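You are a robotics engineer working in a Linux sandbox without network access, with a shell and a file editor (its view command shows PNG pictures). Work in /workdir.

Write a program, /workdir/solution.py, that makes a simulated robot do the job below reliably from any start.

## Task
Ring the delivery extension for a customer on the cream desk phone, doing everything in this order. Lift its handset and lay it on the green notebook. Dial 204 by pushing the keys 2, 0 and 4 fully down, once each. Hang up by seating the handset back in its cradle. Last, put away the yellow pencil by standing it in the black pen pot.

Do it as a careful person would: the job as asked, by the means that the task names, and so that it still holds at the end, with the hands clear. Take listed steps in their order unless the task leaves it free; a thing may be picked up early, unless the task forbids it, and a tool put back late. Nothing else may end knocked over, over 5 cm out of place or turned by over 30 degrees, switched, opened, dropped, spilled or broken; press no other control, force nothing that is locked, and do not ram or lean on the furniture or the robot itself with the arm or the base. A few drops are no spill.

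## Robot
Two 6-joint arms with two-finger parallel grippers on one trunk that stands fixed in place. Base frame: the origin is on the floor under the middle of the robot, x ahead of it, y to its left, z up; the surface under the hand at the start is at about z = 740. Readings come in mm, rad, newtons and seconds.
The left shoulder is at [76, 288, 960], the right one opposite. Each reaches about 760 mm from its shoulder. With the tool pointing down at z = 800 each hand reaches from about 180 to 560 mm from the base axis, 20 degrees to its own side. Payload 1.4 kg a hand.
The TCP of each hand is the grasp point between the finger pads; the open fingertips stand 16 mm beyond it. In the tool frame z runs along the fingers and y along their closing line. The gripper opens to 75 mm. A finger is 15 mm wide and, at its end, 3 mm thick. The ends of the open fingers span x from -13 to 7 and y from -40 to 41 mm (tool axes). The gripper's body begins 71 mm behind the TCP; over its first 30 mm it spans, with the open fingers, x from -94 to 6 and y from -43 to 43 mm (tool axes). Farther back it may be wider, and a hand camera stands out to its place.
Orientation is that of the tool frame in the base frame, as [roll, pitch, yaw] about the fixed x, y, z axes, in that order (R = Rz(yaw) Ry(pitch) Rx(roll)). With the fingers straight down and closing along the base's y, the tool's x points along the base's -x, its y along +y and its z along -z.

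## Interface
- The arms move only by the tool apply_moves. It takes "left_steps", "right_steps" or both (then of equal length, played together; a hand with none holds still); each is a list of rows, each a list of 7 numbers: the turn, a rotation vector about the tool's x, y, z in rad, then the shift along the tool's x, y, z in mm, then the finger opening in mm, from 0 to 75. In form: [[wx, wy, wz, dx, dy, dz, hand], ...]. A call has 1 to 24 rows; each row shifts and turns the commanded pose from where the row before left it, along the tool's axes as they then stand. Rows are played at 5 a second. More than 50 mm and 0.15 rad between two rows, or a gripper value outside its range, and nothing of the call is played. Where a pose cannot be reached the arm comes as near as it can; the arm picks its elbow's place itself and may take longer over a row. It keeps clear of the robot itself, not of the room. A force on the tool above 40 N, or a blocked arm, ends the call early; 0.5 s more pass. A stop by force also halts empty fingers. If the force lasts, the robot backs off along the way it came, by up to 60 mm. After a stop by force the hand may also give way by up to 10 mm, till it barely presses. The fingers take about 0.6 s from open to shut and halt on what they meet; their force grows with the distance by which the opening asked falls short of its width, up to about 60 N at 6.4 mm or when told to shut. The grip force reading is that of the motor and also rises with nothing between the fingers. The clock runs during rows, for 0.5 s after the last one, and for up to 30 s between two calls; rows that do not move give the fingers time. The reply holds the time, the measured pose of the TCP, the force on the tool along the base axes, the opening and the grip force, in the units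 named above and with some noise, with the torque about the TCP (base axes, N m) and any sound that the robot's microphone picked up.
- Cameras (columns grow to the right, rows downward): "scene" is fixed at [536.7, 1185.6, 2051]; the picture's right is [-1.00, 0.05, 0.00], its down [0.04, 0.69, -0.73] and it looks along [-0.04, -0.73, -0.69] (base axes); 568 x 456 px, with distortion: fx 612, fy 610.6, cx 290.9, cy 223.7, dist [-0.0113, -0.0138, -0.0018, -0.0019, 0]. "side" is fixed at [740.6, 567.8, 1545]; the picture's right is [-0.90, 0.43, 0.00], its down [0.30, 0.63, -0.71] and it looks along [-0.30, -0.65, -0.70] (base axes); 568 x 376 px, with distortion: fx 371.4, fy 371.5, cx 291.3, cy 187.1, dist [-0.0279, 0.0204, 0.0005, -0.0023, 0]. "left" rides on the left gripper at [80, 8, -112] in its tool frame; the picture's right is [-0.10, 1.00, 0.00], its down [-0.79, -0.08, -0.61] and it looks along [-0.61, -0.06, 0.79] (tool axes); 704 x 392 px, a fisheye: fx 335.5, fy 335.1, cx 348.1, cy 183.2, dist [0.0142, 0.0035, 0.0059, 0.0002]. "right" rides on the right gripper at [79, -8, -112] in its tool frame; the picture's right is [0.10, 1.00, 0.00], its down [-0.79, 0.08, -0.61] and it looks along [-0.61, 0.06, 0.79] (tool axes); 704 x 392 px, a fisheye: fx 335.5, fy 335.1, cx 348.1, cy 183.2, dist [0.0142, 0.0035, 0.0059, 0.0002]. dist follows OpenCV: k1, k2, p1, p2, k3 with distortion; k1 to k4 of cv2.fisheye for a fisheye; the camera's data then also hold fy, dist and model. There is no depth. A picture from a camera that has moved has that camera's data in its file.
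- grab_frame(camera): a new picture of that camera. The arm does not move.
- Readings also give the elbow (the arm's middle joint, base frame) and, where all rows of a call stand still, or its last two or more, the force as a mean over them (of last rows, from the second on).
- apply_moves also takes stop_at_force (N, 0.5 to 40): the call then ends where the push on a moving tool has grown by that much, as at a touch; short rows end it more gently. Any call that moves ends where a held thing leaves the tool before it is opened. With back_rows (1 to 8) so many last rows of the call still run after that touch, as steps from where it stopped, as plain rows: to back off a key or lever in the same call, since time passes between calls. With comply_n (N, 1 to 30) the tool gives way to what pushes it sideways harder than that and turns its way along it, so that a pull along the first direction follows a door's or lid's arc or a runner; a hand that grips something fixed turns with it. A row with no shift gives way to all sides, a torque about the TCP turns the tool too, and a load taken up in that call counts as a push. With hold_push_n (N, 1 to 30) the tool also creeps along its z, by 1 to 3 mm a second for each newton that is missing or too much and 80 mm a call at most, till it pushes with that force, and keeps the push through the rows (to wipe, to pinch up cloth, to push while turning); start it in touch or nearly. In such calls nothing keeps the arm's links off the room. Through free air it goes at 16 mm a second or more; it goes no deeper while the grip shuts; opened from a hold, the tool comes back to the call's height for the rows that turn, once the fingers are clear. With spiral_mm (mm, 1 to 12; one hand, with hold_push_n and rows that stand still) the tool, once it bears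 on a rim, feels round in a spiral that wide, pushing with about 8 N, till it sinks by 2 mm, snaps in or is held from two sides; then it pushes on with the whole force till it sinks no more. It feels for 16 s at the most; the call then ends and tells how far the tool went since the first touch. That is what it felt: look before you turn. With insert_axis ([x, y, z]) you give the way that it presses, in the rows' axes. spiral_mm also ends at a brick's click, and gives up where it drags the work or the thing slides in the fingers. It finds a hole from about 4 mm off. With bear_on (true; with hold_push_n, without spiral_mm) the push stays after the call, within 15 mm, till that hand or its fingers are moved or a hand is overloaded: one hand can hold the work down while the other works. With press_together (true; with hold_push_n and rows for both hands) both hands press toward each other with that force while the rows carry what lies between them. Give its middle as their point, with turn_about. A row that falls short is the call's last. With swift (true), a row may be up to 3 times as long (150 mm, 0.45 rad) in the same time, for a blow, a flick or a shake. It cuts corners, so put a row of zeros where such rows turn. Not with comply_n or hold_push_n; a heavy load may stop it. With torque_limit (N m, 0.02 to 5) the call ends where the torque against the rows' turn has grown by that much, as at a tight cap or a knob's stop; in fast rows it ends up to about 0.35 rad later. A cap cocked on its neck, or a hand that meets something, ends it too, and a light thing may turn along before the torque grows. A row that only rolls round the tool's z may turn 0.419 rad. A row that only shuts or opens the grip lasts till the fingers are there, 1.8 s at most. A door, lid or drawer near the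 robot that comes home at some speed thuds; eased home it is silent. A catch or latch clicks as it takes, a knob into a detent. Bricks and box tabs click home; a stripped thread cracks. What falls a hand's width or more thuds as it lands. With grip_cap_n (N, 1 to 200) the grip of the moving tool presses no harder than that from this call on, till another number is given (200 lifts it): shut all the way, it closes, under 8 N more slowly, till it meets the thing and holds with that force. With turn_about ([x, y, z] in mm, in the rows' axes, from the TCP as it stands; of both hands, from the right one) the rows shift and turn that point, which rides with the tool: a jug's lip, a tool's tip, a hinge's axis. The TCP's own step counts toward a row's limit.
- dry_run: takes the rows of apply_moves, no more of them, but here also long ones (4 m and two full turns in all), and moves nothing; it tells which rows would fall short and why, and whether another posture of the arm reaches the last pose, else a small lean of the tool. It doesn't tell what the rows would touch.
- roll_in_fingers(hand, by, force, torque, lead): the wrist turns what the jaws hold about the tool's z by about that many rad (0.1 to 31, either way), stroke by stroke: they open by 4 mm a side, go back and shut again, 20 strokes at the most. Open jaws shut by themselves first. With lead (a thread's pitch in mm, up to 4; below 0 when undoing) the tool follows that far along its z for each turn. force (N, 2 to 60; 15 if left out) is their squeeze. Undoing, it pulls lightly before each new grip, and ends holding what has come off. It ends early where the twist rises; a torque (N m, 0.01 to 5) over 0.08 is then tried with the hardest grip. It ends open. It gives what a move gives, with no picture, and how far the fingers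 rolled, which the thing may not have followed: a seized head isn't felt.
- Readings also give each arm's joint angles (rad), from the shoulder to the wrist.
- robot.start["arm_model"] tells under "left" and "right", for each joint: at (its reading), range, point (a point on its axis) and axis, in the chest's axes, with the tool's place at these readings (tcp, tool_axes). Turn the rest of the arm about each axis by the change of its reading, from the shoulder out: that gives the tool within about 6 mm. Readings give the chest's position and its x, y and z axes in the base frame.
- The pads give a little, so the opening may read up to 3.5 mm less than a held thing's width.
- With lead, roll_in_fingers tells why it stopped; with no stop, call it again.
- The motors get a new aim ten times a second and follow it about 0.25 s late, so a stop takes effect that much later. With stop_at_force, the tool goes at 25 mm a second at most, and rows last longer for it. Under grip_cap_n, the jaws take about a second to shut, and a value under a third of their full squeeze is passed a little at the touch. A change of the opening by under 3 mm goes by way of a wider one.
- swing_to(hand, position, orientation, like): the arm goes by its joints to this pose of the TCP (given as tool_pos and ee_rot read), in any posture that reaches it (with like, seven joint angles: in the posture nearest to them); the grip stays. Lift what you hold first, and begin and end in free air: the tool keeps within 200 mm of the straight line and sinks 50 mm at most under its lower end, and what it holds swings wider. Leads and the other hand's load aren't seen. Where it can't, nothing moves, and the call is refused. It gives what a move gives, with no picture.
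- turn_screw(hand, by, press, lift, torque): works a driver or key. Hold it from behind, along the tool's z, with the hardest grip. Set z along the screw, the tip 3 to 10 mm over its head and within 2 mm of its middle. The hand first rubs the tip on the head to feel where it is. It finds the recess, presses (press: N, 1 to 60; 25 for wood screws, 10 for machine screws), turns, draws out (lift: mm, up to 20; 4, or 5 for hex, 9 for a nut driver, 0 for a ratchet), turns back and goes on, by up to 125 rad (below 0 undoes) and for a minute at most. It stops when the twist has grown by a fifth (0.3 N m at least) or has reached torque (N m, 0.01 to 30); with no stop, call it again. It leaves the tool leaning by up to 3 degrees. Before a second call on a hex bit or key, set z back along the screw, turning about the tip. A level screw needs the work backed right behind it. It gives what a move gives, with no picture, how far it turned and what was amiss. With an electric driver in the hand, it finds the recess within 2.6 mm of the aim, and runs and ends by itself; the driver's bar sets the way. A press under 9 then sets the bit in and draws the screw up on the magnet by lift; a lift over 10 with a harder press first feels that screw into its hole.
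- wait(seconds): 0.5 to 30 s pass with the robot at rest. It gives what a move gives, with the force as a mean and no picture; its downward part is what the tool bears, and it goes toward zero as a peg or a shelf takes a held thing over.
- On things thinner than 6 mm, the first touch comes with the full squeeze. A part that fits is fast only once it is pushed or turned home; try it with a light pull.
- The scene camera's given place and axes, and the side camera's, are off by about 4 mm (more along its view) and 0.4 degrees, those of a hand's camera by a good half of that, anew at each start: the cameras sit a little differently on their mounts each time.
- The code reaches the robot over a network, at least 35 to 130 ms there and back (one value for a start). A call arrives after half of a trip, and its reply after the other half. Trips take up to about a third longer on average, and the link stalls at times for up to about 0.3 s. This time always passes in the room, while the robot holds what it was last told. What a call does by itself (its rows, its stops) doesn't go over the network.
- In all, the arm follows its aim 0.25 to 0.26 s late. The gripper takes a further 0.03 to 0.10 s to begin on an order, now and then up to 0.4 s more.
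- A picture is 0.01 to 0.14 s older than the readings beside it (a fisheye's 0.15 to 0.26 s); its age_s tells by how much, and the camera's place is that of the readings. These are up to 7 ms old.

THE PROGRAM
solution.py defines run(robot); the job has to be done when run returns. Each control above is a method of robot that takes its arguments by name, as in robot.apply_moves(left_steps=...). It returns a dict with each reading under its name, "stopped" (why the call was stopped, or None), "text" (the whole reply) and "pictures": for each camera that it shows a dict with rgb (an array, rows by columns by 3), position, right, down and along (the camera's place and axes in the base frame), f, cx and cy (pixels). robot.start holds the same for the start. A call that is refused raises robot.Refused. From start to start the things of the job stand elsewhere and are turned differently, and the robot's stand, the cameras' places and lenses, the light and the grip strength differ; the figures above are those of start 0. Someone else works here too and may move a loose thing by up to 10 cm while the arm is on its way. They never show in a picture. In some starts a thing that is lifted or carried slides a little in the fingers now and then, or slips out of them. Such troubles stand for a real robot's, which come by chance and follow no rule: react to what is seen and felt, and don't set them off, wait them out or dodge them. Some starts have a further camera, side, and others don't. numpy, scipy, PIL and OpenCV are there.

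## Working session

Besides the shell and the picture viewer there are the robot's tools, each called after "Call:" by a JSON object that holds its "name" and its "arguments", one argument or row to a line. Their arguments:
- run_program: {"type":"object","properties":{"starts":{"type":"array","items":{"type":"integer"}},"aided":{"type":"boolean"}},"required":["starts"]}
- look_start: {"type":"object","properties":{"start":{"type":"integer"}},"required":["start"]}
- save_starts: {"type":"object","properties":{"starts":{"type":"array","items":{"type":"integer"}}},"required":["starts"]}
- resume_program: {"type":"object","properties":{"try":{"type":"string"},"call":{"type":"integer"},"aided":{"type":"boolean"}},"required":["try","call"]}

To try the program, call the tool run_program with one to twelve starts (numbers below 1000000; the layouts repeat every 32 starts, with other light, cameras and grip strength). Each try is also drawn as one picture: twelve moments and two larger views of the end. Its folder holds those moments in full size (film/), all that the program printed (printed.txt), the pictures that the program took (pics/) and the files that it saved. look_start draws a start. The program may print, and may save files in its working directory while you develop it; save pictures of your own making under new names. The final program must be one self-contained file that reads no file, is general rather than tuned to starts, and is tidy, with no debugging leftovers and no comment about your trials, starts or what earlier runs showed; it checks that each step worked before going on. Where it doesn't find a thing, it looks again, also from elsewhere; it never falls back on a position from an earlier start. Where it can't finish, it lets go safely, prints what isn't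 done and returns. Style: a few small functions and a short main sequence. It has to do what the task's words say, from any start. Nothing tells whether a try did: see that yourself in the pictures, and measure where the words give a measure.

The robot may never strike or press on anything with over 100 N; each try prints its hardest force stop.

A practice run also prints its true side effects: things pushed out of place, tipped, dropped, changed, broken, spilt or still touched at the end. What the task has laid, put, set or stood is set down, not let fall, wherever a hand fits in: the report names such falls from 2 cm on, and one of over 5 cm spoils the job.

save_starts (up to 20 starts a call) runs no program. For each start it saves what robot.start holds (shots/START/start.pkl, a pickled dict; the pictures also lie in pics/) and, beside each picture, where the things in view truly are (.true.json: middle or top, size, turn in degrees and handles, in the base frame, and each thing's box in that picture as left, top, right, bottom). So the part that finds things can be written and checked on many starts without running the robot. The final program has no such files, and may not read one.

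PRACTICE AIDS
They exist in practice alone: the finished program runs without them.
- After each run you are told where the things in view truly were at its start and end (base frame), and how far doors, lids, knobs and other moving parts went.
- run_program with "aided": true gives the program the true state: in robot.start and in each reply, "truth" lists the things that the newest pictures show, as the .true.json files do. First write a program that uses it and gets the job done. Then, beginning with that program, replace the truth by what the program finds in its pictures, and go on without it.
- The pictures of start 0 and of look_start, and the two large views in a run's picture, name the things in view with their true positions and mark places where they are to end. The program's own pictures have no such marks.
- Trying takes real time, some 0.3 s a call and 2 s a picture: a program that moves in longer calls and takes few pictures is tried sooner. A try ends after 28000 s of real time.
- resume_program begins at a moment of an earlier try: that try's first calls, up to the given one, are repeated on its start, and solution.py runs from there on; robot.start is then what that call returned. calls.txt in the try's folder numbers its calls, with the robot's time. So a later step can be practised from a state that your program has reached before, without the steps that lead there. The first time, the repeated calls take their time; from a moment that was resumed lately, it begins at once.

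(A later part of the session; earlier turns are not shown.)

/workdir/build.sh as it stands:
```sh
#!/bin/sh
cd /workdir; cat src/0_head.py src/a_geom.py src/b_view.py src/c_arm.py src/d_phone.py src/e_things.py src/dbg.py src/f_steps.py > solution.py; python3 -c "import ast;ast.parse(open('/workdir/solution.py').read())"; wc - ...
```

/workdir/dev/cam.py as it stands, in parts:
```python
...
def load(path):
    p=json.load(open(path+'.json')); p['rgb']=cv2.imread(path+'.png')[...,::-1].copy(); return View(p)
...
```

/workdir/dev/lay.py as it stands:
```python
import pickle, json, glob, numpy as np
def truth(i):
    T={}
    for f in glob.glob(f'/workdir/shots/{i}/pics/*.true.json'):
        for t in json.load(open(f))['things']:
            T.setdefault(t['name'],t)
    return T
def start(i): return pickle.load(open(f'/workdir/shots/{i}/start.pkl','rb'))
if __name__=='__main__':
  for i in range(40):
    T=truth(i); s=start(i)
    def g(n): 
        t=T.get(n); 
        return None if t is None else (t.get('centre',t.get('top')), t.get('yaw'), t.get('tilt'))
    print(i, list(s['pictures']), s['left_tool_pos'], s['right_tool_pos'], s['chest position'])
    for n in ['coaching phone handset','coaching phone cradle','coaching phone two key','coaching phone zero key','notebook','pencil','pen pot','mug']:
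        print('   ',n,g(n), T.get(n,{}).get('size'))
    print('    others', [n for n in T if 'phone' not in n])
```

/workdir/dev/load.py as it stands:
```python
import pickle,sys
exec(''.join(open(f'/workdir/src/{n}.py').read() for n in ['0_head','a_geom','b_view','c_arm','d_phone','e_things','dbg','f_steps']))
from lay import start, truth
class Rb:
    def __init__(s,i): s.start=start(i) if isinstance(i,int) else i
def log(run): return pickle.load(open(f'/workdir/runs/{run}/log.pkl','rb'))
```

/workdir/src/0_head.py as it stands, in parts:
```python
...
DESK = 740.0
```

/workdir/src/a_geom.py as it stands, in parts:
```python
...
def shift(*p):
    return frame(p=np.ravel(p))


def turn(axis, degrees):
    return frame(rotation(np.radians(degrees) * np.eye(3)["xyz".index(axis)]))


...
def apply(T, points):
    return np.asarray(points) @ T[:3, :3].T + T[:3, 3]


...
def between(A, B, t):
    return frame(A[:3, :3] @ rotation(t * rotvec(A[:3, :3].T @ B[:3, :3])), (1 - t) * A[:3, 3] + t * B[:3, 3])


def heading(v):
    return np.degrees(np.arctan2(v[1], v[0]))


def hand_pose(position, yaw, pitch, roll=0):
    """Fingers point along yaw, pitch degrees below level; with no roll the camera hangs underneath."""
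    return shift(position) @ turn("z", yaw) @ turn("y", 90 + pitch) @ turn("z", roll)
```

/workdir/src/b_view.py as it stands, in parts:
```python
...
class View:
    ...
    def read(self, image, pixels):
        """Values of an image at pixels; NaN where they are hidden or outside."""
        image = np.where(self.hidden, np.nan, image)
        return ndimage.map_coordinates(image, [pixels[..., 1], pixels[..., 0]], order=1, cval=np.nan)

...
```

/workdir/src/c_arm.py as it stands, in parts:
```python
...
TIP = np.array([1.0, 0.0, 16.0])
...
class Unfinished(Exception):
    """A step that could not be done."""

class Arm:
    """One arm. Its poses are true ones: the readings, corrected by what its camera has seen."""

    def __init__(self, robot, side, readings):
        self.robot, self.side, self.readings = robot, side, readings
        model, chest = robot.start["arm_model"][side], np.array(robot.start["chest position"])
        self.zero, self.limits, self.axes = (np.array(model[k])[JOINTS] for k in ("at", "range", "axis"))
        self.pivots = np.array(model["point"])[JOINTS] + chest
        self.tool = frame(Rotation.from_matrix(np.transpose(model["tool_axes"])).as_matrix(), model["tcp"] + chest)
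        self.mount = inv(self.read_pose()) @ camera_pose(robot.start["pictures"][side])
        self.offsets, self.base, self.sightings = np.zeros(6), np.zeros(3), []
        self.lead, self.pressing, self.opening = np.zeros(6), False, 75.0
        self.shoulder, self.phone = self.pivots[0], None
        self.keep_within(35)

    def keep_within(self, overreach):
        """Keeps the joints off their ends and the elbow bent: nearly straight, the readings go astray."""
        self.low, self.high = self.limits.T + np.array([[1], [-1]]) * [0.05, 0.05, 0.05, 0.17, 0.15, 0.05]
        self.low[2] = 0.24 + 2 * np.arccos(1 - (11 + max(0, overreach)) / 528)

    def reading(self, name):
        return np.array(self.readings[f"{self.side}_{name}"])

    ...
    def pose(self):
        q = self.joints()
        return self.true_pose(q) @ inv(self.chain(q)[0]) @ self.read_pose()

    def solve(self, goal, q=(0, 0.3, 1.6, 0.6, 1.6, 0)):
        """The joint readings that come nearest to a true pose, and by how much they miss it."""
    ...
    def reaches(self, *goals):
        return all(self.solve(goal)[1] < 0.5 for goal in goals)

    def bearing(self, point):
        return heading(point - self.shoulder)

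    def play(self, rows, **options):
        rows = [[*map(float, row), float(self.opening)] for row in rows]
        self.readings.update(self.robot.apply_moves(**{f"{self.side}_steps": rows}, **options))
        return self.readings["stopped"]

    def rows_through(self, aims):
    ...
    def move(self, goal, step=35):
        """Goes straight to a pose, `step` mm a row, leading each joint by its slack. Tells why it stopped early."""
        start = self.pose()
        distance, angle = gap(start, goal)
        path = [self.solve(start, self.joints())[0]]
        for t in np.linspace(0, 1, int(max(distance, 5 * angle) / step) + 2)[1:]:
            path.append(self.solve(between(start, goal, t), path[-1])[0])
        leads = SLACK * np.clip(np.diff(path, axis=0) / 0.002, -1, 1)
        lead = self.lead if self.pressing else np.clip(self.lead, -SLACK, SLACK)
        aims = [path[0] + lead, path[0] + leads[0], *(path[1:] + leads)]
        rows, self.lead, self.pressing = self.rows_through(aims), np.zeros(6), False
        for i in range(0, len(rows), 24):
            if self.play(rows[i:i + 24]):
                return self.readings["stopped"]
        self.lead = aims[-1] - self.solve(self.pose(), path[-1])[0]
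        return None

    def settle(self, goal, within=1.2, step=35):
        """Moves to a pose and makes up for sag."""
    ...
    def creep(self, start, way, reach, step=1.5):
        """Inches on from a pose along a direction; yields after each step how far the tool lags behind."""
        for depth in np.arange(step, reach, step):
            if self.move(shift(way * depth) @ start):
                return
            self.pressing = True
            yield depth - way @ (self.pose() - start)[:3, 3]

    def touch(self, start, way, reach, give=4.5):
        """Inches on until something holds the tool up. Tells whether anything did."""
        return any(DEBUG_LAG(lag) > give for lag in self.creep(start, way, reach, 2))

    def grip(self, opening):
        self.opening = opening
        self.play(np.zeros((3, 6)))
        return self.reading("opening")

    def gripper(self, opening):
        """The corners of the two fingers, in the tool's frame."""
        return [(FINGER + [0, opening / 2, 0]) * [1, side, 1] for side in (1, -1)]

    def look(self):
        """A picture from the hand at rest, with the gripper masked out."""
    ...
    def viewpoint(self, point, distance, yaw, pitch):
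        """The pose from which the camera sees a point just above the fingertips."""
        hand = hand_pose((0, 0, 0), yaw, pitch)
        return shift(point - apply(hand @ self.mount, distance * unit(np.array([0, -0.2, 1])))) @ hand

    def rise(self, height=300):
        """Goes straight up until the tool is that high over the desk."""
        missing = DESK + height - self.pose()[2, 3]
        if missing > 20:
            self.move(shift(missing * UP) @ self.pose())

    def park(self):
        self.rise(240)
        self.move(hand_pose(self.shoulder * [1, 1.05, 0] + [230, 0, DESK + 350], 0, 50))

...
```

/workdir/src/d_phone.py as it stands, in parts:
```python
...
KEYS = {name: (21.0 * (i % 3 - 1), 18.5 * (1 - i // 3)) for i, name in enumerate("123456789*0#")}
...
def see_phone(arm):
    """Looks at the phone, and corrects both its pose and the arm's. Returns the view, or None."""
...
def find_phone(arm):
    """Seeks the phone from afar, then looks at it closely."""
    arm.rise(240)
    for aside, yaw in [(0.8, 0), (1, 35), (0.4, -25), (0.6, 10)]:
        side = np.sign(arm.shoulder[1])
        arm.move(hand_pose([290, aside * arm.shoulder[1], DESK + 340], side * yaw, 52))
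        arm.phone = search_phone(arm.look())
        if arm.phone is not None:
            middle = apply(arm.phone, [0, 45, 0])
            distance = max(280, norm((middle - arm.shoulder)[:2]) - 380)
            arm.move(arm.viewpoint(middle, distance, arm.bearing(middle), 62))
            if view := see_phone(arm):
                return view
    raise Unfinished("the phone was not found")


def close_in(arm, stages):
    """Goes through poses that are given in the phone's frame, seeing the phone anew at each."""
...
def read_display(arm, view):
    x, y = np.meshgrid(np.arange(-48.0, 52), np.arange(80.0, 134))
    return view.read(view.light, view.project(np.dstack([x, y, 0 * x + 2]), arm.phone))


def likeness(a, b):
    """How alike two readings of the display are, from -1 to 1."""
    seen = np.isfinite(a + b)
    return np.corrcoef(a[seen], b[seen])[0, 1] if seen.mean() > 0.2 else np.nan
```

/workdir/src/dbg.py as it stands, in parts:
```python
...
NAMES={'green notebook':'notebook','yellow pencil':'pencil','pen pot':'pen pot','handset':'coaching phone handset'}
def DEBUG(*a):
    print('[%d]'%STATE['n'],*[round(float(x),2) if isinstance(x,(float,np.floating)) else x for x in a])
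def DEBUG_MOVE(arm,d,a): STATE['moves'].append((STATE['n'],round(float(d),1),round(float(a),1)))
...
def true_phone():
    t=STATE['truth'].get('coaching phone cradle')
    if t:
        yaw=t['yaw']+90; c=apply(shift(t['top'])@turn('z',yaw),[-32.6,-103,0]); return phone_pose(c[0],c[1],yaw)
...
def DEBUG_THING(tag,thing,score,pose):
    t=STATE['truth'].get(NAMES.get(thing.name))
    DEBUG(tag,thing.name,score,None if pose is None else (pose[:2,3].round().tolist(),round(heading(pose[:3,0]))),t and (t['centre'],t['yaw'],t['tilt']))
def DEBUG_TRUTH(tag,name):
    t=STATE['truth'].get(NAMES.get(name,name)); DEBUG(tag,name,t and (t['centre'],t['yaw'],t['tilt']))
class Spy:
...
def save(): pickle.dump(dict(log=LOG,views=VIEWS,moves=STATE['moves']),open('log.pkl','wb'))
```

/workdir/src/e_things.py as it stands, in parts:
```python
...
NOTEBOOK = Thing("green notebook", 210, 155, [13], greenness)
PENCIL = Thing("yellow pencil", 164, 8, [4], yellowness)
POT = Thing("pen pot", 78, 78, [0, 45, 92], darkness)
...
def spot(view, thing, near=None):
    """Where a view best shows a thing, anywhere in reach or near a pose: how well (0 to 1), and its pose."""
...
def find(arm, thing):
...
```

```bash
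cd /workdir; python3 - <<'E'
s=open('src/c_arm.py').read()
s=s.replace('''            path.append(self.solve(between(start, goal, t), path[-1])[0])
''','''            q, miss = self.solve(between(start, goal, t), path[-1])
            path.append(q)
        if miss > 50 and self.reaches(goal):
            path = np.linspace(path[0], self.solve(goal)[0], 2 * len(path))
''')
s=s.replace('''UP = np''','''BODY = np.array([*product(range(-94, 8, 20), range(-48, 49, 16), (-62, -100, -140)),
                 *product((30, 60, 100), (-28, 0, 28), (-95, -135))])  # with the camera
UP = np''')
s=s.replace('''class Arm:''','''class Dropped(Exception):
    """What the hand held is no longer in it."""


class Arm:''')
s=s.replace('''        self.readings.update(self.robot.apply_moves(**{f"{self.side}_steps": rows}, **options))
        return self.readings["stopped"]
''','''        self.readings.update(self.robot.apply_moves(**{f"{self.side}_steps": rows}))
        if self.held and ("left the tool" in self.readings["text"] or self.reading("opening") < self.held / 2):
            self.held = 0
            raise Dropped
        return self.readings["stopped"]
''').replace("def play(self, rows, **options):","def play(self, rows):")
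s=s.replace('''        self.opening = opening
        self.play(np.zeros((3, 6)))
        return self.reading("opening")
''','''        self.opening, self.held = opening, 0
        self.play(np.zeros((3, 6)))

    def take(self, least, most):
        """Shuts the fingers on a thing whose width lies in that range."""
        self.grip(0)
        DEBUG("take", self.reading("opening"))
        if not least < self.reading("opening") < most:
            raise Dropped
        self.held = float(self.reading("opening"))
''')
s=s.replace("self.lead, self.pressing, self.opening = np.zeros(6), False, 75.0","self.lead, self.pressing, self.opening, self.held = np.zeros(6), False, 75.0, 0")
open('src/c_arm.py','w').write(s)
s=open('src/d_phone.py').read()
s=s.replace('''            distance = max(280, norm((middle - arm.shoulder)[:2]) - 380)
            arm.move(arm.viewpoint(middle, distance, arm.bearing(middle), 62))
''','''            yaw = arm.bearing(middle)
            arm.move(hand_pose(apply(turn("z", yaw), [370, 0, 0]) + [*arm.shoulder[:2], DESK + 260], yaw, 70))
''')
open('src/d_phone.py','w').write(s)
E
cat > src/f_steps.py <<'E'
# ---------------------------------------------------------------- the handset
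# Its frame sits under its middle, level with what it rests on, with x toward the earpiece.

CRADLE = shift(-103, 46.5, -3.4) @ turn("z", 90)
GRASPS = [hand_pose([along, 0, 27], 0, pitch) for pitch, along in [(75, 0), (65, 0), (65, -15), (60, -15), (60, -27)]]


def choose(arms, options):
    """The first arm that reaches all the poses of one of its options, and that option."""
    for arm in arms:
        if arm.phone is None:
            find_phone(arm)
        for option, poses in options(arm):
            if arm.reaches(*poses):
                DEBUG("chose", arm.side, [arm.solve(T)[0].round(2).tolist() for T in poses[:1]])
                return arm, option
        arm.park()
    raise Unfinished("neither arm reaches")


def resting_pose(arm, notebook, grasp):
    """The handset lengthwise on the notebook, turned as little as may be."""
    natural = heading(-arm.phone[:3, 2]) - 10
    poses = [(notebook @ shift(0, 0, 13) @ turn("z", end + skew), skew) for end in (0, 180) for skew in range(-24, 25, 4)]
    poses.sort(key=lambda p: abs((heading(p[0][:3, 0]) - natural + 180) % 360 - 180) + abs(p[1]) ** 2 / 30)
    return next((T for T, _ in poses if arm.reaches(T @ grasp, shift(45 * UP) @ T @ grasp)), poses[0][0])


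def take_from_cradle(job):
    arm, grasp = job.arm, job.grasp
    arm.grip(64)
    arm.move(arm.phone @ CRADLE @ grasp @ shift(0, 0, -130))
    view = close_in(arm, [CRADLE @ grasp @ shift(0, 0, -back) for back in (80, 35)])
    job.idle = read_display(arm, view)
    arm.settle(arm.phone @ CRADLE @ grasp, step=12)
    see_phone(arm)
    DEBUG("at grasp", (inv(arm.phone @ CRADLE) @ arm.pose() @ inv(grasp))[:3, 3])
    arm.settle(arm.phone @ CRADLE @ grasp, step=12)
    arm.take(36, 50)
    DEBUG_HELD(arm, grasp)
    for lift in (24, 70):
        arm.move(arm.phone @ CRADLE @ shift(8 + 0.15 * lift, 0, lift) @ grasp, lift / 4)
        DEBUG("lift", (inv(arm.phone @ CRADLE) @ arm.pose() @ inv(grasp))[:3, 3], arm.reading("opening"))
    DEBUG_HELD(arm, grasp)


def find_handset(job, guess):
    arm = job.arm
    arm.grip(75)
    arm.rise(200)
    arm.move(arm.viewpoint(guess[:3, 3], 410, arm.bearing(guess[:3, 3]), 84))
    arm.look()
    DEBUG_TRUTH("find", "handset")
    t = STATE["truth"]["coaching phone handset"]
    if t["tilt"] > 8:
        arm.park()
        for camera in ("scene", "side"):
            arm.robot.grab_frame(camera=camera)
        raise Unfinished("tilted")
    T = shift(np.array(t["centre"]) - [0, 0, 19.5]) @ turn("z", t["yaw"] + 90)
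    P = true_phone()
    return T if job.first is None else job.first[0] @ inv(job.first[1]) @ T


def take_from_desk(job, handset):
    arm, grasp = job.arm, job.grasp
    arm.settle(shift(70 * UP) @ handset @ grasp, 2)
    arm.look()
    arm.settle(handset @ grasp, step=15)
    arm.take(36, 50)
    DEBUG_HELD(arm, grasp)
    arm.move(shift(70 * UP) @ handset @ grasp, 20)


def put_on_notebook(job, notebook):
    arm, grasp = job.arm, job.grasp
    rest = resting_pose(arm, notebook, grasp)
    arm.move(shift(80 * UP) @ rest @ grasp, 25)
    arm.settle(shift(45 * UP) @ rest @ grasp, 3, 20)
    DEBUG_THING("hover", NOTEBOOK, *spot(arm.look(), NOTEBOOK, notebook))
    DEBUG_HELD(arm, grasp)
    arm.settle(shift(12 * UP) @ rest @ grasp, 2, 15)
    DEBUG("touch", arm.touch(shift(12 * UP) @ rest @ grasp, -UP, 35), (inv(rest) @ arm.pose() @ inv(grasp))[:3, 3])
    arm.move(arm.pose())
    DEBUG_HELD(arm, grasp)
    arm.grip(70)
    rest = arm.pose() @ inv(grasp)
    t = STATE["truth"]["coaching phone handset"]
    job.first = rest, shift(np.array(t["centre"]) - [0, 0, 19.5]) @ turn("z", t["yaw"] + 90)
    arm.move(shift(90 * UP) @ arm.pose(), 20)
    return rest


def lay_handset(job):
    job.arm, job.grasp = choose(job.arms, lambda arm: [(g, [arm.phone @ CRADLE @ shift(0, 0, -4) @ g]) for g in GRASPS])
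    notebook, job.handset, job.first = find(job.arm, NOTEBOOK), None, None
    for _ in range(4):
        try:
            take_from_cradle(job) if job.handset is None else take_from_desk(job, job.handset)
            job.handset = find_handset(job, put_on_notebook(job, notebook))
            break
        except Dropped:
            DEBUG("DROPPED", job.arm.pose()[:3, 3])
            job.handset = find_handset(job, shift(*job.arm.pose()[:2, 3], DESK))
    job.arm.park()


def put_in_cradle(job):
    arm, grasp = job.arm, job.grasp
    arm.move(arm.phone @ CRADLE @ shift(18, 0, 80) @ grasp, 25)
    close_in(arm, [CRADLE @ shift(14, 0, height) @ grasp for height in (45, 22)])
    DEBUG_HELD(arm, grasp)
    seat = arm.phone @ CRADLE
    start = seat @ shift(10, 0, 12) @ grasp
    arm.settle(start, step=10)
    DEBUG("touch", arm.touch(start, -seat[:3, 2], 30), (inv(seat) @ arm.pose() @ inv(grasp))[:3, 3])
    DEBUG_HELD(arm, grasp)
    start = shift(1.5 * seat[:3, 2]) @ arm.pose()
    arm.move(start)
    DEBUG("slide", arm.touch(start, -seat[:3, 0], 26), (inv(seat) @ arm.pose() @ inv(grasp))[:3, 3])
    arm.move(arm.pose())
    DEBUG_HELD(arm, grasp)
    arm.grip(64)
    arm.move(seat @ grasp @ shift(0, 0, -50), 12)


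def hang_up(job):
    arm, grasp = job.arm, job.grasp
    for _ in range(4):
        try:
            take_from_desk(job, find_handset(job, job.handset))
            put_in_cradle(job)
            break
        except Dropped:
            DEBUG("DROPPED", arm.pose()[:3, 3])
            job.handset = shift(*job.arm.pose()[:2, 3], DESK)
    view = close_in(arm, [CRADLE @ grasp @ shift(0, 0, -70)])
    DEBUG("display", likeness(job.idle, read_display(arm, view)))
    DEBUG_TRUTH("seated", "handset")
    arm.move(arm.phone @ CRADLE @ grasp @ shift(0, 0, -130))
    arm.look()
    arm.park()


# ---------------------------------------------------------------- dialling

NUMBER = "204"
POINTERS = [turn("z", -90) @ turn("x", 180) @ turn("y", lean) @ turn("z", roll) @ shift(-TIP)
            for lean in (0, -10, -18) for roll in (90, -90)]


def press_key(arm, key, pointer):
    """Pushes a key down until it clicks and a little more, and makes sure that the phone took it."""
    def over(height, up=0):
        return shift(*KEYS[key], height) @ shift(0, up, 0) @ pointer

    for _ in range(3):
        before = read_display(arm, close_in(arm, [over(20)]))
        arm.settle(arm.phone @ over(7), step=10)
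        beyond_click = 0
        for lag in arm.creep(arm.phone @ over(7), -arm.phone[:3, 2], 28):
            DEBUG(" push", lag, (inv(arm.phone @ shift(*KEYS[key], 0)) @ arm.pose() @ shift(TIP))[:3, 3], arm.phone[:3, 2] @ arm.reading("wrist_force"))
            beyond_click += bool(beyond_click or "click" in arm.readings["text"])
            if beyond_click > 3 or lag > 12:
                break
        arm.move(arm.phone @ over(10, 2), 4)
        DEBUG(" back", (inv(arm.phone @ shift(*KEYS[key], 0)) @ arm.pose() @ shift(TIP))[:3, 3])
        after = read_display(arm, close_in(arm, [over(20)]))
        DEBUG("key", key, beyond_click, likeness(before, after))
        if beyond_click or likeness(before, after) < 0.7:
            return
    raise Unfinished(f"key {key} did not go down")


def dial(job):
    arm, pointer = choose(job.arms[::-1], lambda arm: [
        (p, [arm.phone @ shift(*KEYS[key], -12) @ p for key in NUMBER]) for p in POINTERS])
    arm.grip(0)
    arm.move(arm.phone @ shift(0, 20, 120) @ pointer)
    close_in(arm, [shift(0, 20, 60) @ pointer])
    for key in NUMBER:
        press_key(arm, key, pointer)
    arm.move(arm.phone @ shift(0, 20, 120) @ pointer)
    arm.park()


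# ---------------------------------------------------------------- the pencil
# It is taken near one end; `pinch` is the tool's pose in a frame at the other end, with x along the pencil.

PINCHES = [shift(147, 0, 0) @ hand_pose([0, 0, 0], yaw, pitch) @ shift(-corner, 0, -16)
           for yaw, pitch, corner in [(0, 112, -5), (0, 105, -5), (0, 98, -5), (0, 90, -5), (180, 57, 7)]]


def standing(pot, yaw, height, lean=0):
    """The pencil's frame when it stands over the pot's middle."""
    return shift(pot[:3, 3] + height * UP) @ turn("z", yaw) @ turn("y", lean - 90) @ shift(0, 0, -3.5)


def clearance(arm, tool, pot):
    """How far the open gripper stays from the pot and the pens that lean out of it."""
    points = apply(inv(pot) @ tool, np.vstack([*arm.gripper(34), BODY]))
    aside = abs(points[:, :2]).max(axis=1)
    return min(np.maximum(aside - 39, points[:, 2] - 95).min(), np.maximum(aside - 58, points[:, 2] - 128).min() + 4)


def pencil_options(arm, pencil, pot):
    for room, pinch, end in product((12, 3), PINCHES, (0, 180)):
        grasp = turn("z", end) @ shift(-91, 0, 0) @ pinch
        if clearance(arm, pencil @ grasp, pot) > room and arm.reaches(pencil @ grasp, pencil @ shift(0, 0, 35) @ grasp):
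            for yaw in arm.bearing(pot[:3, 3]) + np.array([0, 30, -30, 60, -60, 90, -90, 120, -120]):
                yield (grasp, pinch, yaw), [standing(pot, yaw, height, lean) @ pinch for height, lean in [(-5, 0), (0, 12), (140, 0)]]


def take_pencil(arm, pencil, grasp):
    arm.grip(34)
    arm.move(pencil @ shift(0, 0, 200) @ grasp)
    for height in (130, 45):
        arm.settle(pencil @ shift(0, 0, height) @ grasp, 2.5)
        score, seen = spot(arm.look(), PENCIL, pencil)
        DEBUG_THING("near", PENCIL, score, seen)
        pencil = seen if seen[:3, 0] @ pencil[:3, 0] > 0 else seen @ turn("z", 180)
    start = pencil @ shift(0, 0, 12) @ grasp
    arm.settle(start, 1.5, 15)
    DEBUG("touch", arm.touch(start, -UP, 36), (inv(pencil) @ arm.pose() @ inv(grasp))[:3, 3])
    arm.move(arm.pose())
    arm.look()
    arm.take(2.5, 11)
    arm.move(shift(35 * UP) @ arm.pose(), 12)


def put_in_pot(job, arm, pot, pinch, yaw):
    DEBUG_HELD(arm, pinch, "pencil")
    arm.rise(160)
    tool = arm.pose()
    arm.move(shift(pot[:3, 3] + 230 * UP - apply(tool @ inv(pinch), [100, 0, 0])) @ tool)
    score, pot = spot(arm.look(), POT, pot)
    DEBUG_THING("over", POT, score, pot)
    DEBUG_HELD(arm, pinch, "pencil")
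    arm.settle(standing(pot, yaw, 150) @ pinch, 3, 25)
    arm.settle(standing(pot, yaw, 110) @ pinch, 2, 15)
    DEBUG_HELD(arm, pinch, "pencil")
    for other in job.arms:
        if other is not arm:
            other.move(other.viewpoint(pot[:3, 3] + 150 * UP, 520, other.bearing(pot[:3, 3]), 65))
            other.look()
    arm.robot.grab_frame(camera="scene")
    DEBUG_HELD(arm, pinch, "pencil")
    arm.settle(standing(pot, yaw, 20) @ pinch, 2, 10)
    DEBUG("touch", arm.touch(standing(pot, yaw, 20) @ pinch, -UP, 32), (arm.pose() @ inv(pinch))[:3, 3])
    depth = (arm.pose() @ inv(pinch))[2, 3] - DESK
    arm.move(standing(pot, yaw, depth + 1, 12) @ pinch, 10)
    DEBUG_HELD(arm, pinch, "pencil")
    arm.grip(34)
    arm.move(shift(50 * UP) @ arm.pose() @ shift(0, 0, -70), 15)
    return pot


def stow_pencil(job):
    arms = sorted((arm for arm in job.arms[::-1]), key=lambda arm: arm.phone is None)
    for _ in range(4):
        pot, pencil = find(arms[0], POT), find(arms[0], PENCIL)
        arm, (grasp, pinch, yaw) = choose(arms, lambda arm: pencil_options(arm, pencil, pot))
        DEBUG("pinch", pinch[:3, 2], "yaw", yaw, "clear", clearance(arm, pencil @ grasp, pot))
        try:
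            take_pencil(arm, pencil, grasp)
            pot = put_in_pot(job, arm, pot, pinch, yaw)
            break
        except Dropped:
            DEBUG("DROPPED", arm.pose()[:3, 3])
    arm.rise(260)
    arm.grip(75)
    arm.move(arm.viewpoint(pot[:3, 3] + 90 * UP, 330, arm.bearing(pot[:3, 3]), 84))
    arm.look()
    DEBUG_TRUTH("stowed", "pencil")
    for arm in job.arms:
        arm.park()


def DEBUG_HELD(arm, grasp, name="handset"):
    arm.look()
    T = arm.pose() @ inv(grasp) @ (shift(0, 0, 19.5) if name == "handset" else shift(91, 0, 3.5))
    DEBUG_TRUTH(f"held {arm.reading('opening')} est {T[:3, 3]} {heading(T[:3, 0]):.0f} {np.degrees(np.arcsin(T[2, 0])):.0f}", name)


def run(robot):
    robot = Spy(robot)
    readings = dict(robot.start)
    job = SimpleNamespace(arms=[Arm(robot, side, readings) for side in ("left", "right")])
    try:
        for arm in job.arms[::-1]:
            arm.park()
        for step in (lay_handset, dial, hang_up, stow_pencil):
            DEBUG("=====", step.__name__)
            step(job)
    except Exception:
        import traceback; print(traceback.format_exc())
    finally:
        save()
E
python3 - <<'E'
s=open('/workdir/src/dbg.py').read()
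s=s.replace("def DEBUG(*a):\n    print(","OUT=open('debug.txt','w')\n_print=print\ndef print(*a,**k):\n    _print(*a,**k,file=OUT,flush=True)\ndef DEBUG(*a):\n    print(")
open('/workdir/src/dbg.py','w').write(s)
s=open('/workdir/dev/load.py').read()
s+="\nprint=_print\n"
open('/workdir/dev/load.py','w').write(s)
E
./build.sh
cd dev; cat > t8.py <<'E'
exec(open('load.py').read())
np.set_printoptions(precision=2)
rb=Rb(0); rd=dict(rb.start); A={s:Arm(rb,s,rd) for s in ('right','left')}
for a in A.values(): a.keep_within(0)
for i in range(32):
    T=truth(i); pencil=shift(*T['pencil']['centre'][:2],740)@turn('z',T['pencil']['yaw']-90); pot=shift(*T['pen pot']['centre'][:2],740)@turn('z',T['pen pot']['yaw'])
    out=[]
    for s,a in A.items():
      for (g,pinch,yaw),poses in pencil_options(a,pencil,pot):
        if a.reaches(*poses):
            out.append((s,round(heading(-(pencil@g)[:3,0])),round(np.degrees(np.arcsin(-pinch[0,2]))),round(yaw-a.bearing(pot[:3,3])),round(clearance(a,pencil@g,pot)),a.solve(pencil@g)[0].round(1).tolist()[2:],a.solve(poses[0])[0].round(1).tolist()[2:])); break
      if out: break
    print(i,out)
E
python3 t8.py
```

```text
942 solution.py
0 [('right', 90, 22, 0, 103, [1.1, 1.2, 1.8, -0.6], [2.9, -0.8, 1.6, 0.0])]
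1 [('right', 90, 22, 0, 27, [1.4, 1.0, 1.8, -0.7], [2.8, -0.8, 1.6, 0.0])]
2 [('right', 90, 22, 0, 57, [1.1, 1.2, 1.8, -0.8], [2.6, -0.8, 1.6, 0.0])]
3 [('right', 90, 15, 30, 83, [0.9, 1.3, 1.7, -0.6], [2.9, -0.9, 0.7, -0.3])]
4 [('right', 90, 22, 0, 58, [1.4, 1.0, 1.9, -0.9], [2.6, -0.8, 1.6, 0.0])]
5 [('right', 90, 22, 0, 25, [1.1, 1.2, 1.8, -0.6], [2.8, -0.8, 1.6, 0.0])]
6 [('right', 90, 22, 0, 70, [1.4, 1.0, 1.8, -0.7], [2.7, -0.8, 1.6, 0.0])]
7 [('right', 90, 22, 0, 82, [1.1, 1.2, 1.8, -0.6], [2.8, -0.8, 1.6, 0.0])]
8 [('left', -45, 33, 60, 41, [2.5, -0.3, 1.4, -0.3], [1.6, 0.5, 2.5, -1.9])]
9 [('right', 90, 15, 30, 77, [0.9, 1.3, 1.7, -0.6], [2.9, -0.9, 0.7, -0.3])]
10 [('right', 90, 22, 0, 17, [1.1, 1.2, 1.8, -0.6], [2.6, -0.8, 1.6, 0.0])]
11 [('right', 90, 15, 0, 77, [0.9, 1.3, 1.7, -0.6], [3.0, -1.2, 1.6, 0.0])]
12 [('right', 90, 15, 0, 54, [1.0, 1.2, 1.8, -0.8], [2.7, -1.1, 1.6, 0.0])]
13 [('right', 90, 22, 0, 117, [1.1, 1.2, 1.8, -0.6], [2.8, -0.8, 1.6, 0.0])]
14 [('right', 90, 15, 0, 119, [1.0, 1.2, 1.8, -0.8], [2.7, -1.1, 1.6, 0.0])]
15 [('right', 90, 22, 0, 120, [1.4, 1.0, 1.9, -0.9], [2.6, -0.8, 1.6, 0.0])]
16 [('right', 90, 22, 0, 58, [1.4, 1.0, 1.8, -0.7], [2.7, -0.8, 1.6, 0.0])]
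17 [('right', 90, 22, 0, 38, [1.6, 0.9, 1.8, -0.8], [2.9, -0.8, 1.6, 0.0])]
18 [('right', 90, 15, 30, 109, [0.9, 1.3, 1.7, -0.6], [2.8, -1.0, 0.7, -0.3])]
19 [('right', 90, 22, 0, 83, [1.1, 1.2, 1.8, -0.8], [2.7, -0.8, 1.6, 0.0])]
20 [('right', 90, 22, 0, 74, [1.6, 0.9, 1.8, -0.8], [2.9, -0.8, 1.6, 0.0])]
21 [('right', 90, 22, 0, 63, [1.1, 1.2, 1.8, -0.6], [2.8, -0.8, 1.6, 0.0])]
22 [('right', 90, 22, 0, 57, [1.1, 1.2, 1.8, -0.6], [2.8, -0.8, 1.6, 0.0])]
23 [('right', 90, 22, 0, 57, [1.4, 1.0, 1.9, -0.9], [2.6, -0.8, 1.6, 0.0])]
24 [('right', 90, 22, 0, 95, [1.1, 1.2, 1.8, -0.8], [2.7, -0.8, 1.6, 0.0])]
25 [('right', 90, 22, 0, 58, [1.4, 1.0, 1.8, -0.7], [2.7, -0.8, 1.6, 0.0])]
26 [('right', 90, 22, 0, 18, [1.1, 1.2, 1.8, -0.8], [2.5, -0.8, 1.6, 0.0])]
27 [('right', 90, 22, 0, 29, [1.4, 1.0, 1.8, -0.7], [2.8, -0.8, 1.6, 0.0])]
28 [('right', 90, 22, 0, 59, [1.1, 1.2, 1.8, -0.6], [2.8, -0.8, 1.6, 0.0])]
29 [('right', 90, 15, 0, 47, [1.0, 1.2, 1.8, -0.8], [2.5, -1.1, 1.6, 0.0])]
30 [('right', 90, 22, 0, 18, [1.4, 1.0, 1.9, -0.9], [2.6, -0.8, 1.6, 0.0])]
31 [('right', 90, 22, 0, 149, [1.4, 1.0, 1.8, -0.7], [2.8, -0.8, 1.6, 0.0])]
```

```bash
cd /workdir && ls && cat build.sh && wc -l src/* && cat src/0_head.py src/a_geom.py src/b_view.py
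```

```text
build.sh
dev
pics
runs
shots
solution.py
src
start0
#!/bin/sh
cd /workdir; cat src/0_head.py src/a_geom.py src/b_view.py src/c_arm.py src/d_phone.py src/e_things.py src/dbg.py src/f_steps.py > solution.py; python3 -c "import ast;ast.parse(open('/workdir/solution.py').read())"; wc -l solution.py
   18 src/0_head.py
   54 src/a_geom.py
   86 src/b_view.py
  212 src/c_arm.py
  131 src/d_phone.py
   41 src/dbg.py
  102 src/e_things.py
  298 src/f_steps.py
  942 total
"""Ring extension 204 on the desk phone, hang up, and put the pencil in its pot.

Lengths are in mm and angles in degrees; a pose is a 4 x 4 matrix in the base frame.
"""
from collections import namedtuple
from itertools import pairwise, product
from types import SimpleNamespace

import cv2
import numpy as np
from numpy.linalg import inv, norm
from scipy import ndimage
from scipy.optimize import least_squares
from scipy.spatial.transform import Rotation

DESK = 740.0


# ---------------------------------------------------------------- geometry

def rotation(vector):
    return Rotation.from_rotvec(vector).as_matrix()


def rotvec(R):
    return Rotation.from_matrix(R).as_rotvec()


def frame(R=np.eye(3), p=(0, 0, 0)):
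    T = np.eye(4)
    T[:3, :3], T[:3, 3] = R, p
    return T


def shift(*p):
    return frame(p=np.ravel(p))


def turn(axis, degrees):
    return frame(rotation(np.radians(degrees) * np.eye(3)["xyz".index(axis)]))


def twist(x):
    return frame(rotation(x[:3]), x[3:6])


def apply(T, points):
    return np.asarray(points) @ T[:3, :3].T + T[:3, 3]


def unit(v):
    return v / (norm(v, axis=-1, keepdims=True) + 1e-12)


def gap(A, B):
    """Distance (mm) and angle (degrees) between two poses."""
    return norm(A[:3, 3] - B[:3, 3]), np.degrees(norm(rotvec(A[:3, :3].T @ B[:3, :3])))


def between(A, B, t):
    return frame(A[:3, :3] @ rotation(t * rotvec(A[:3, :3].T @ B[:3, :3])), (1 - t) * A[:3, 3] + t * B[:3, 3])


def heading(v):
    return np.degrees(np.arctan2(v[1], v[0]))


def hand_pose(position, yaw, pitch, roll=0):
    """Fingers point along yaw, pitch degrees below level; with no roll the camera hangs underneath."""
    return shift(position) @ turn("z", yaw) @ turn("y", 90 + pitch) @ turn("z", roll)


# ---------------------------------------------------------------- pictures

def camera_pose(picture):
    axes = np.column_stack([picture["right"], picture["down"], picture["along"]])
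    return frame(Rotation.from_matrix(axes).as_matrix(), picture["position"])


class View:
    """A picture and the place of its camera. What `hidden` masks counts as unseen."""

    def __init__(self, picture, pose=None):
        self.picture = picture
        self.pose = camera_pose(picture) if pose is None else pose
        self.rgb = picture["rgb"].astype(np.float32)
        self.light = np.sqrt(self.rgb.mean(axis=2))
        self.hidden = np.zeros(self.light.shape, np.uint8)

    def project(self, points, T=np.eye(4)):
        """Pixels of points that are given in the frame T."""
        p, d = self.picture, self.picture["dist"]
        x, y, z = np.moveaxis(apply(inv(self.pose) @ T, points), -1, 0)
        if p["model"] == "fisheye":
            r = np.hypot(x, y) + 1e-9
            t = np.arctan2(r, z)
            k = t * (1 + t**2 * (d[0] + t**2 * (d[1] + t**2 * (d[2] + t**2 * d[3])))) / r
            a, b = k * x, k * y
        else:
            x, y = np.clip([x, y] / np.maximum(z, 1), -1.2, 1.2)
            s = x * x + y * y
            k = 1 + s * (d[0] + s * (d[1] + s * d[4]))
            a = k * x + 2 * d[2] * x * y + d[3] * (s + 2 * x * x)
            b = k * y + 2 * d[3] * x * y + d[2] * (s + 2 * y * y)
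        return np.stack([p["f"] * a + p["cx"], p["fy"] * b + p["cy"]], axis=-1)

    def read(self, image, pixels):
        """Values of an image at pixels; NaN where they are hidden or outside."""
        image = np.where(self.hidden, np.nan, image)
        return ndimage.map_coordinates(image, [pixels[..., 1], pixels[..., 0]], order=1, cval=np.nan)

    def hide(self, points, T, margin=5):
        hull = cv2.convexHull(np.int32(self.project(points, T).clip(-3000, 3000)))
        cv2.fillConvexPoly(self.hidden, hull, 1)
        cv2.polylines(self.hidden, [hull], True, 1, 2 * margin)


def find_edges(view, image, T, points, normals, tangents, reach):
    """Seeks a rise of the image along each normal, up to `reach` mm from its point.

    Returns which points have one, its pixel and the direction across it."""
    steps = np.arange(-24, 25) * reach / 14
    profiles = view.read(image, view.project(points[:, None] + normals[:, None] * steps[:, None], T))
    slopes = ndimage.gaussian_filter1d(profiles, 4, axis=1, order=1, truncate=2.4)[:, 10:-10]
    seen = np.isfinite(slopes).all(axis=1)
    slopes = np.nan_to_num(slopes)
    best = slopes[:, 1:-1].argmax(axis=1) + 1
    a, b, c = (slopes[np.arange(len(points)), best + i] for i in (-1, 0, 1))
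    found = seen & (b >= np.maximum(a, c)) & (b > 0.2 * np.percentile(b[seen], 75) if seen.any() else False)
    offsets = (best - 14 + np.clip(0.5 * (a - c) / (a - 2 * b + c - 1e-9), -1, 1)) * reach / 14
    edge = points + normals * offsets[:, None]
    pixels = view.project(edge, T)
    return seen, found, pixels, unit(view.project(edge + tangents, T) - pixels)[:, ::-1] * [1, -1]


def fit_edges(view, image, T, outline, reaches, spread, within=0.8):
    """Moves the pose T until the model's outline lies on the picture's edges.

    `outline` gives points, normals and tangents as seen from an eye in the model's frame; `spread`
    tells how far T may be off (degrees about, then mm along its axes). Returns the pose, the number
    of points that agree with it, and the number in view."""
    scale = np.r_[np.radians(spread[:3]), spread[3:]]
    x = np.zeros(6)
    for reach in reaches:
        pose = T @ twist(x * scale)
        points, normals, tangents = outline(apply(inv(pose), view.pose[:3, 3]))
        seen, found, pixels, across = find_edges(view, image, pose, points, normals, tangents, reach)
        if found.sum() < 8:
            return T, 0, seen.sum()

        def misses(x):
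            return np.sum((view.project(points[found], T @ twist(x * scale)) - pixels[found]) * across[found], axis=1)

        soft = max(0.4, reach / 4)
        x = least_squares(lambda x: np.r_[np.arcsinh(misses(x) / soft), x], x, loss="cauchy", f_scale=2, max_nfev=30).x
    return T @ twist(x * scale), np.sum(abs(misses(x)) < within), seen.sum()
```

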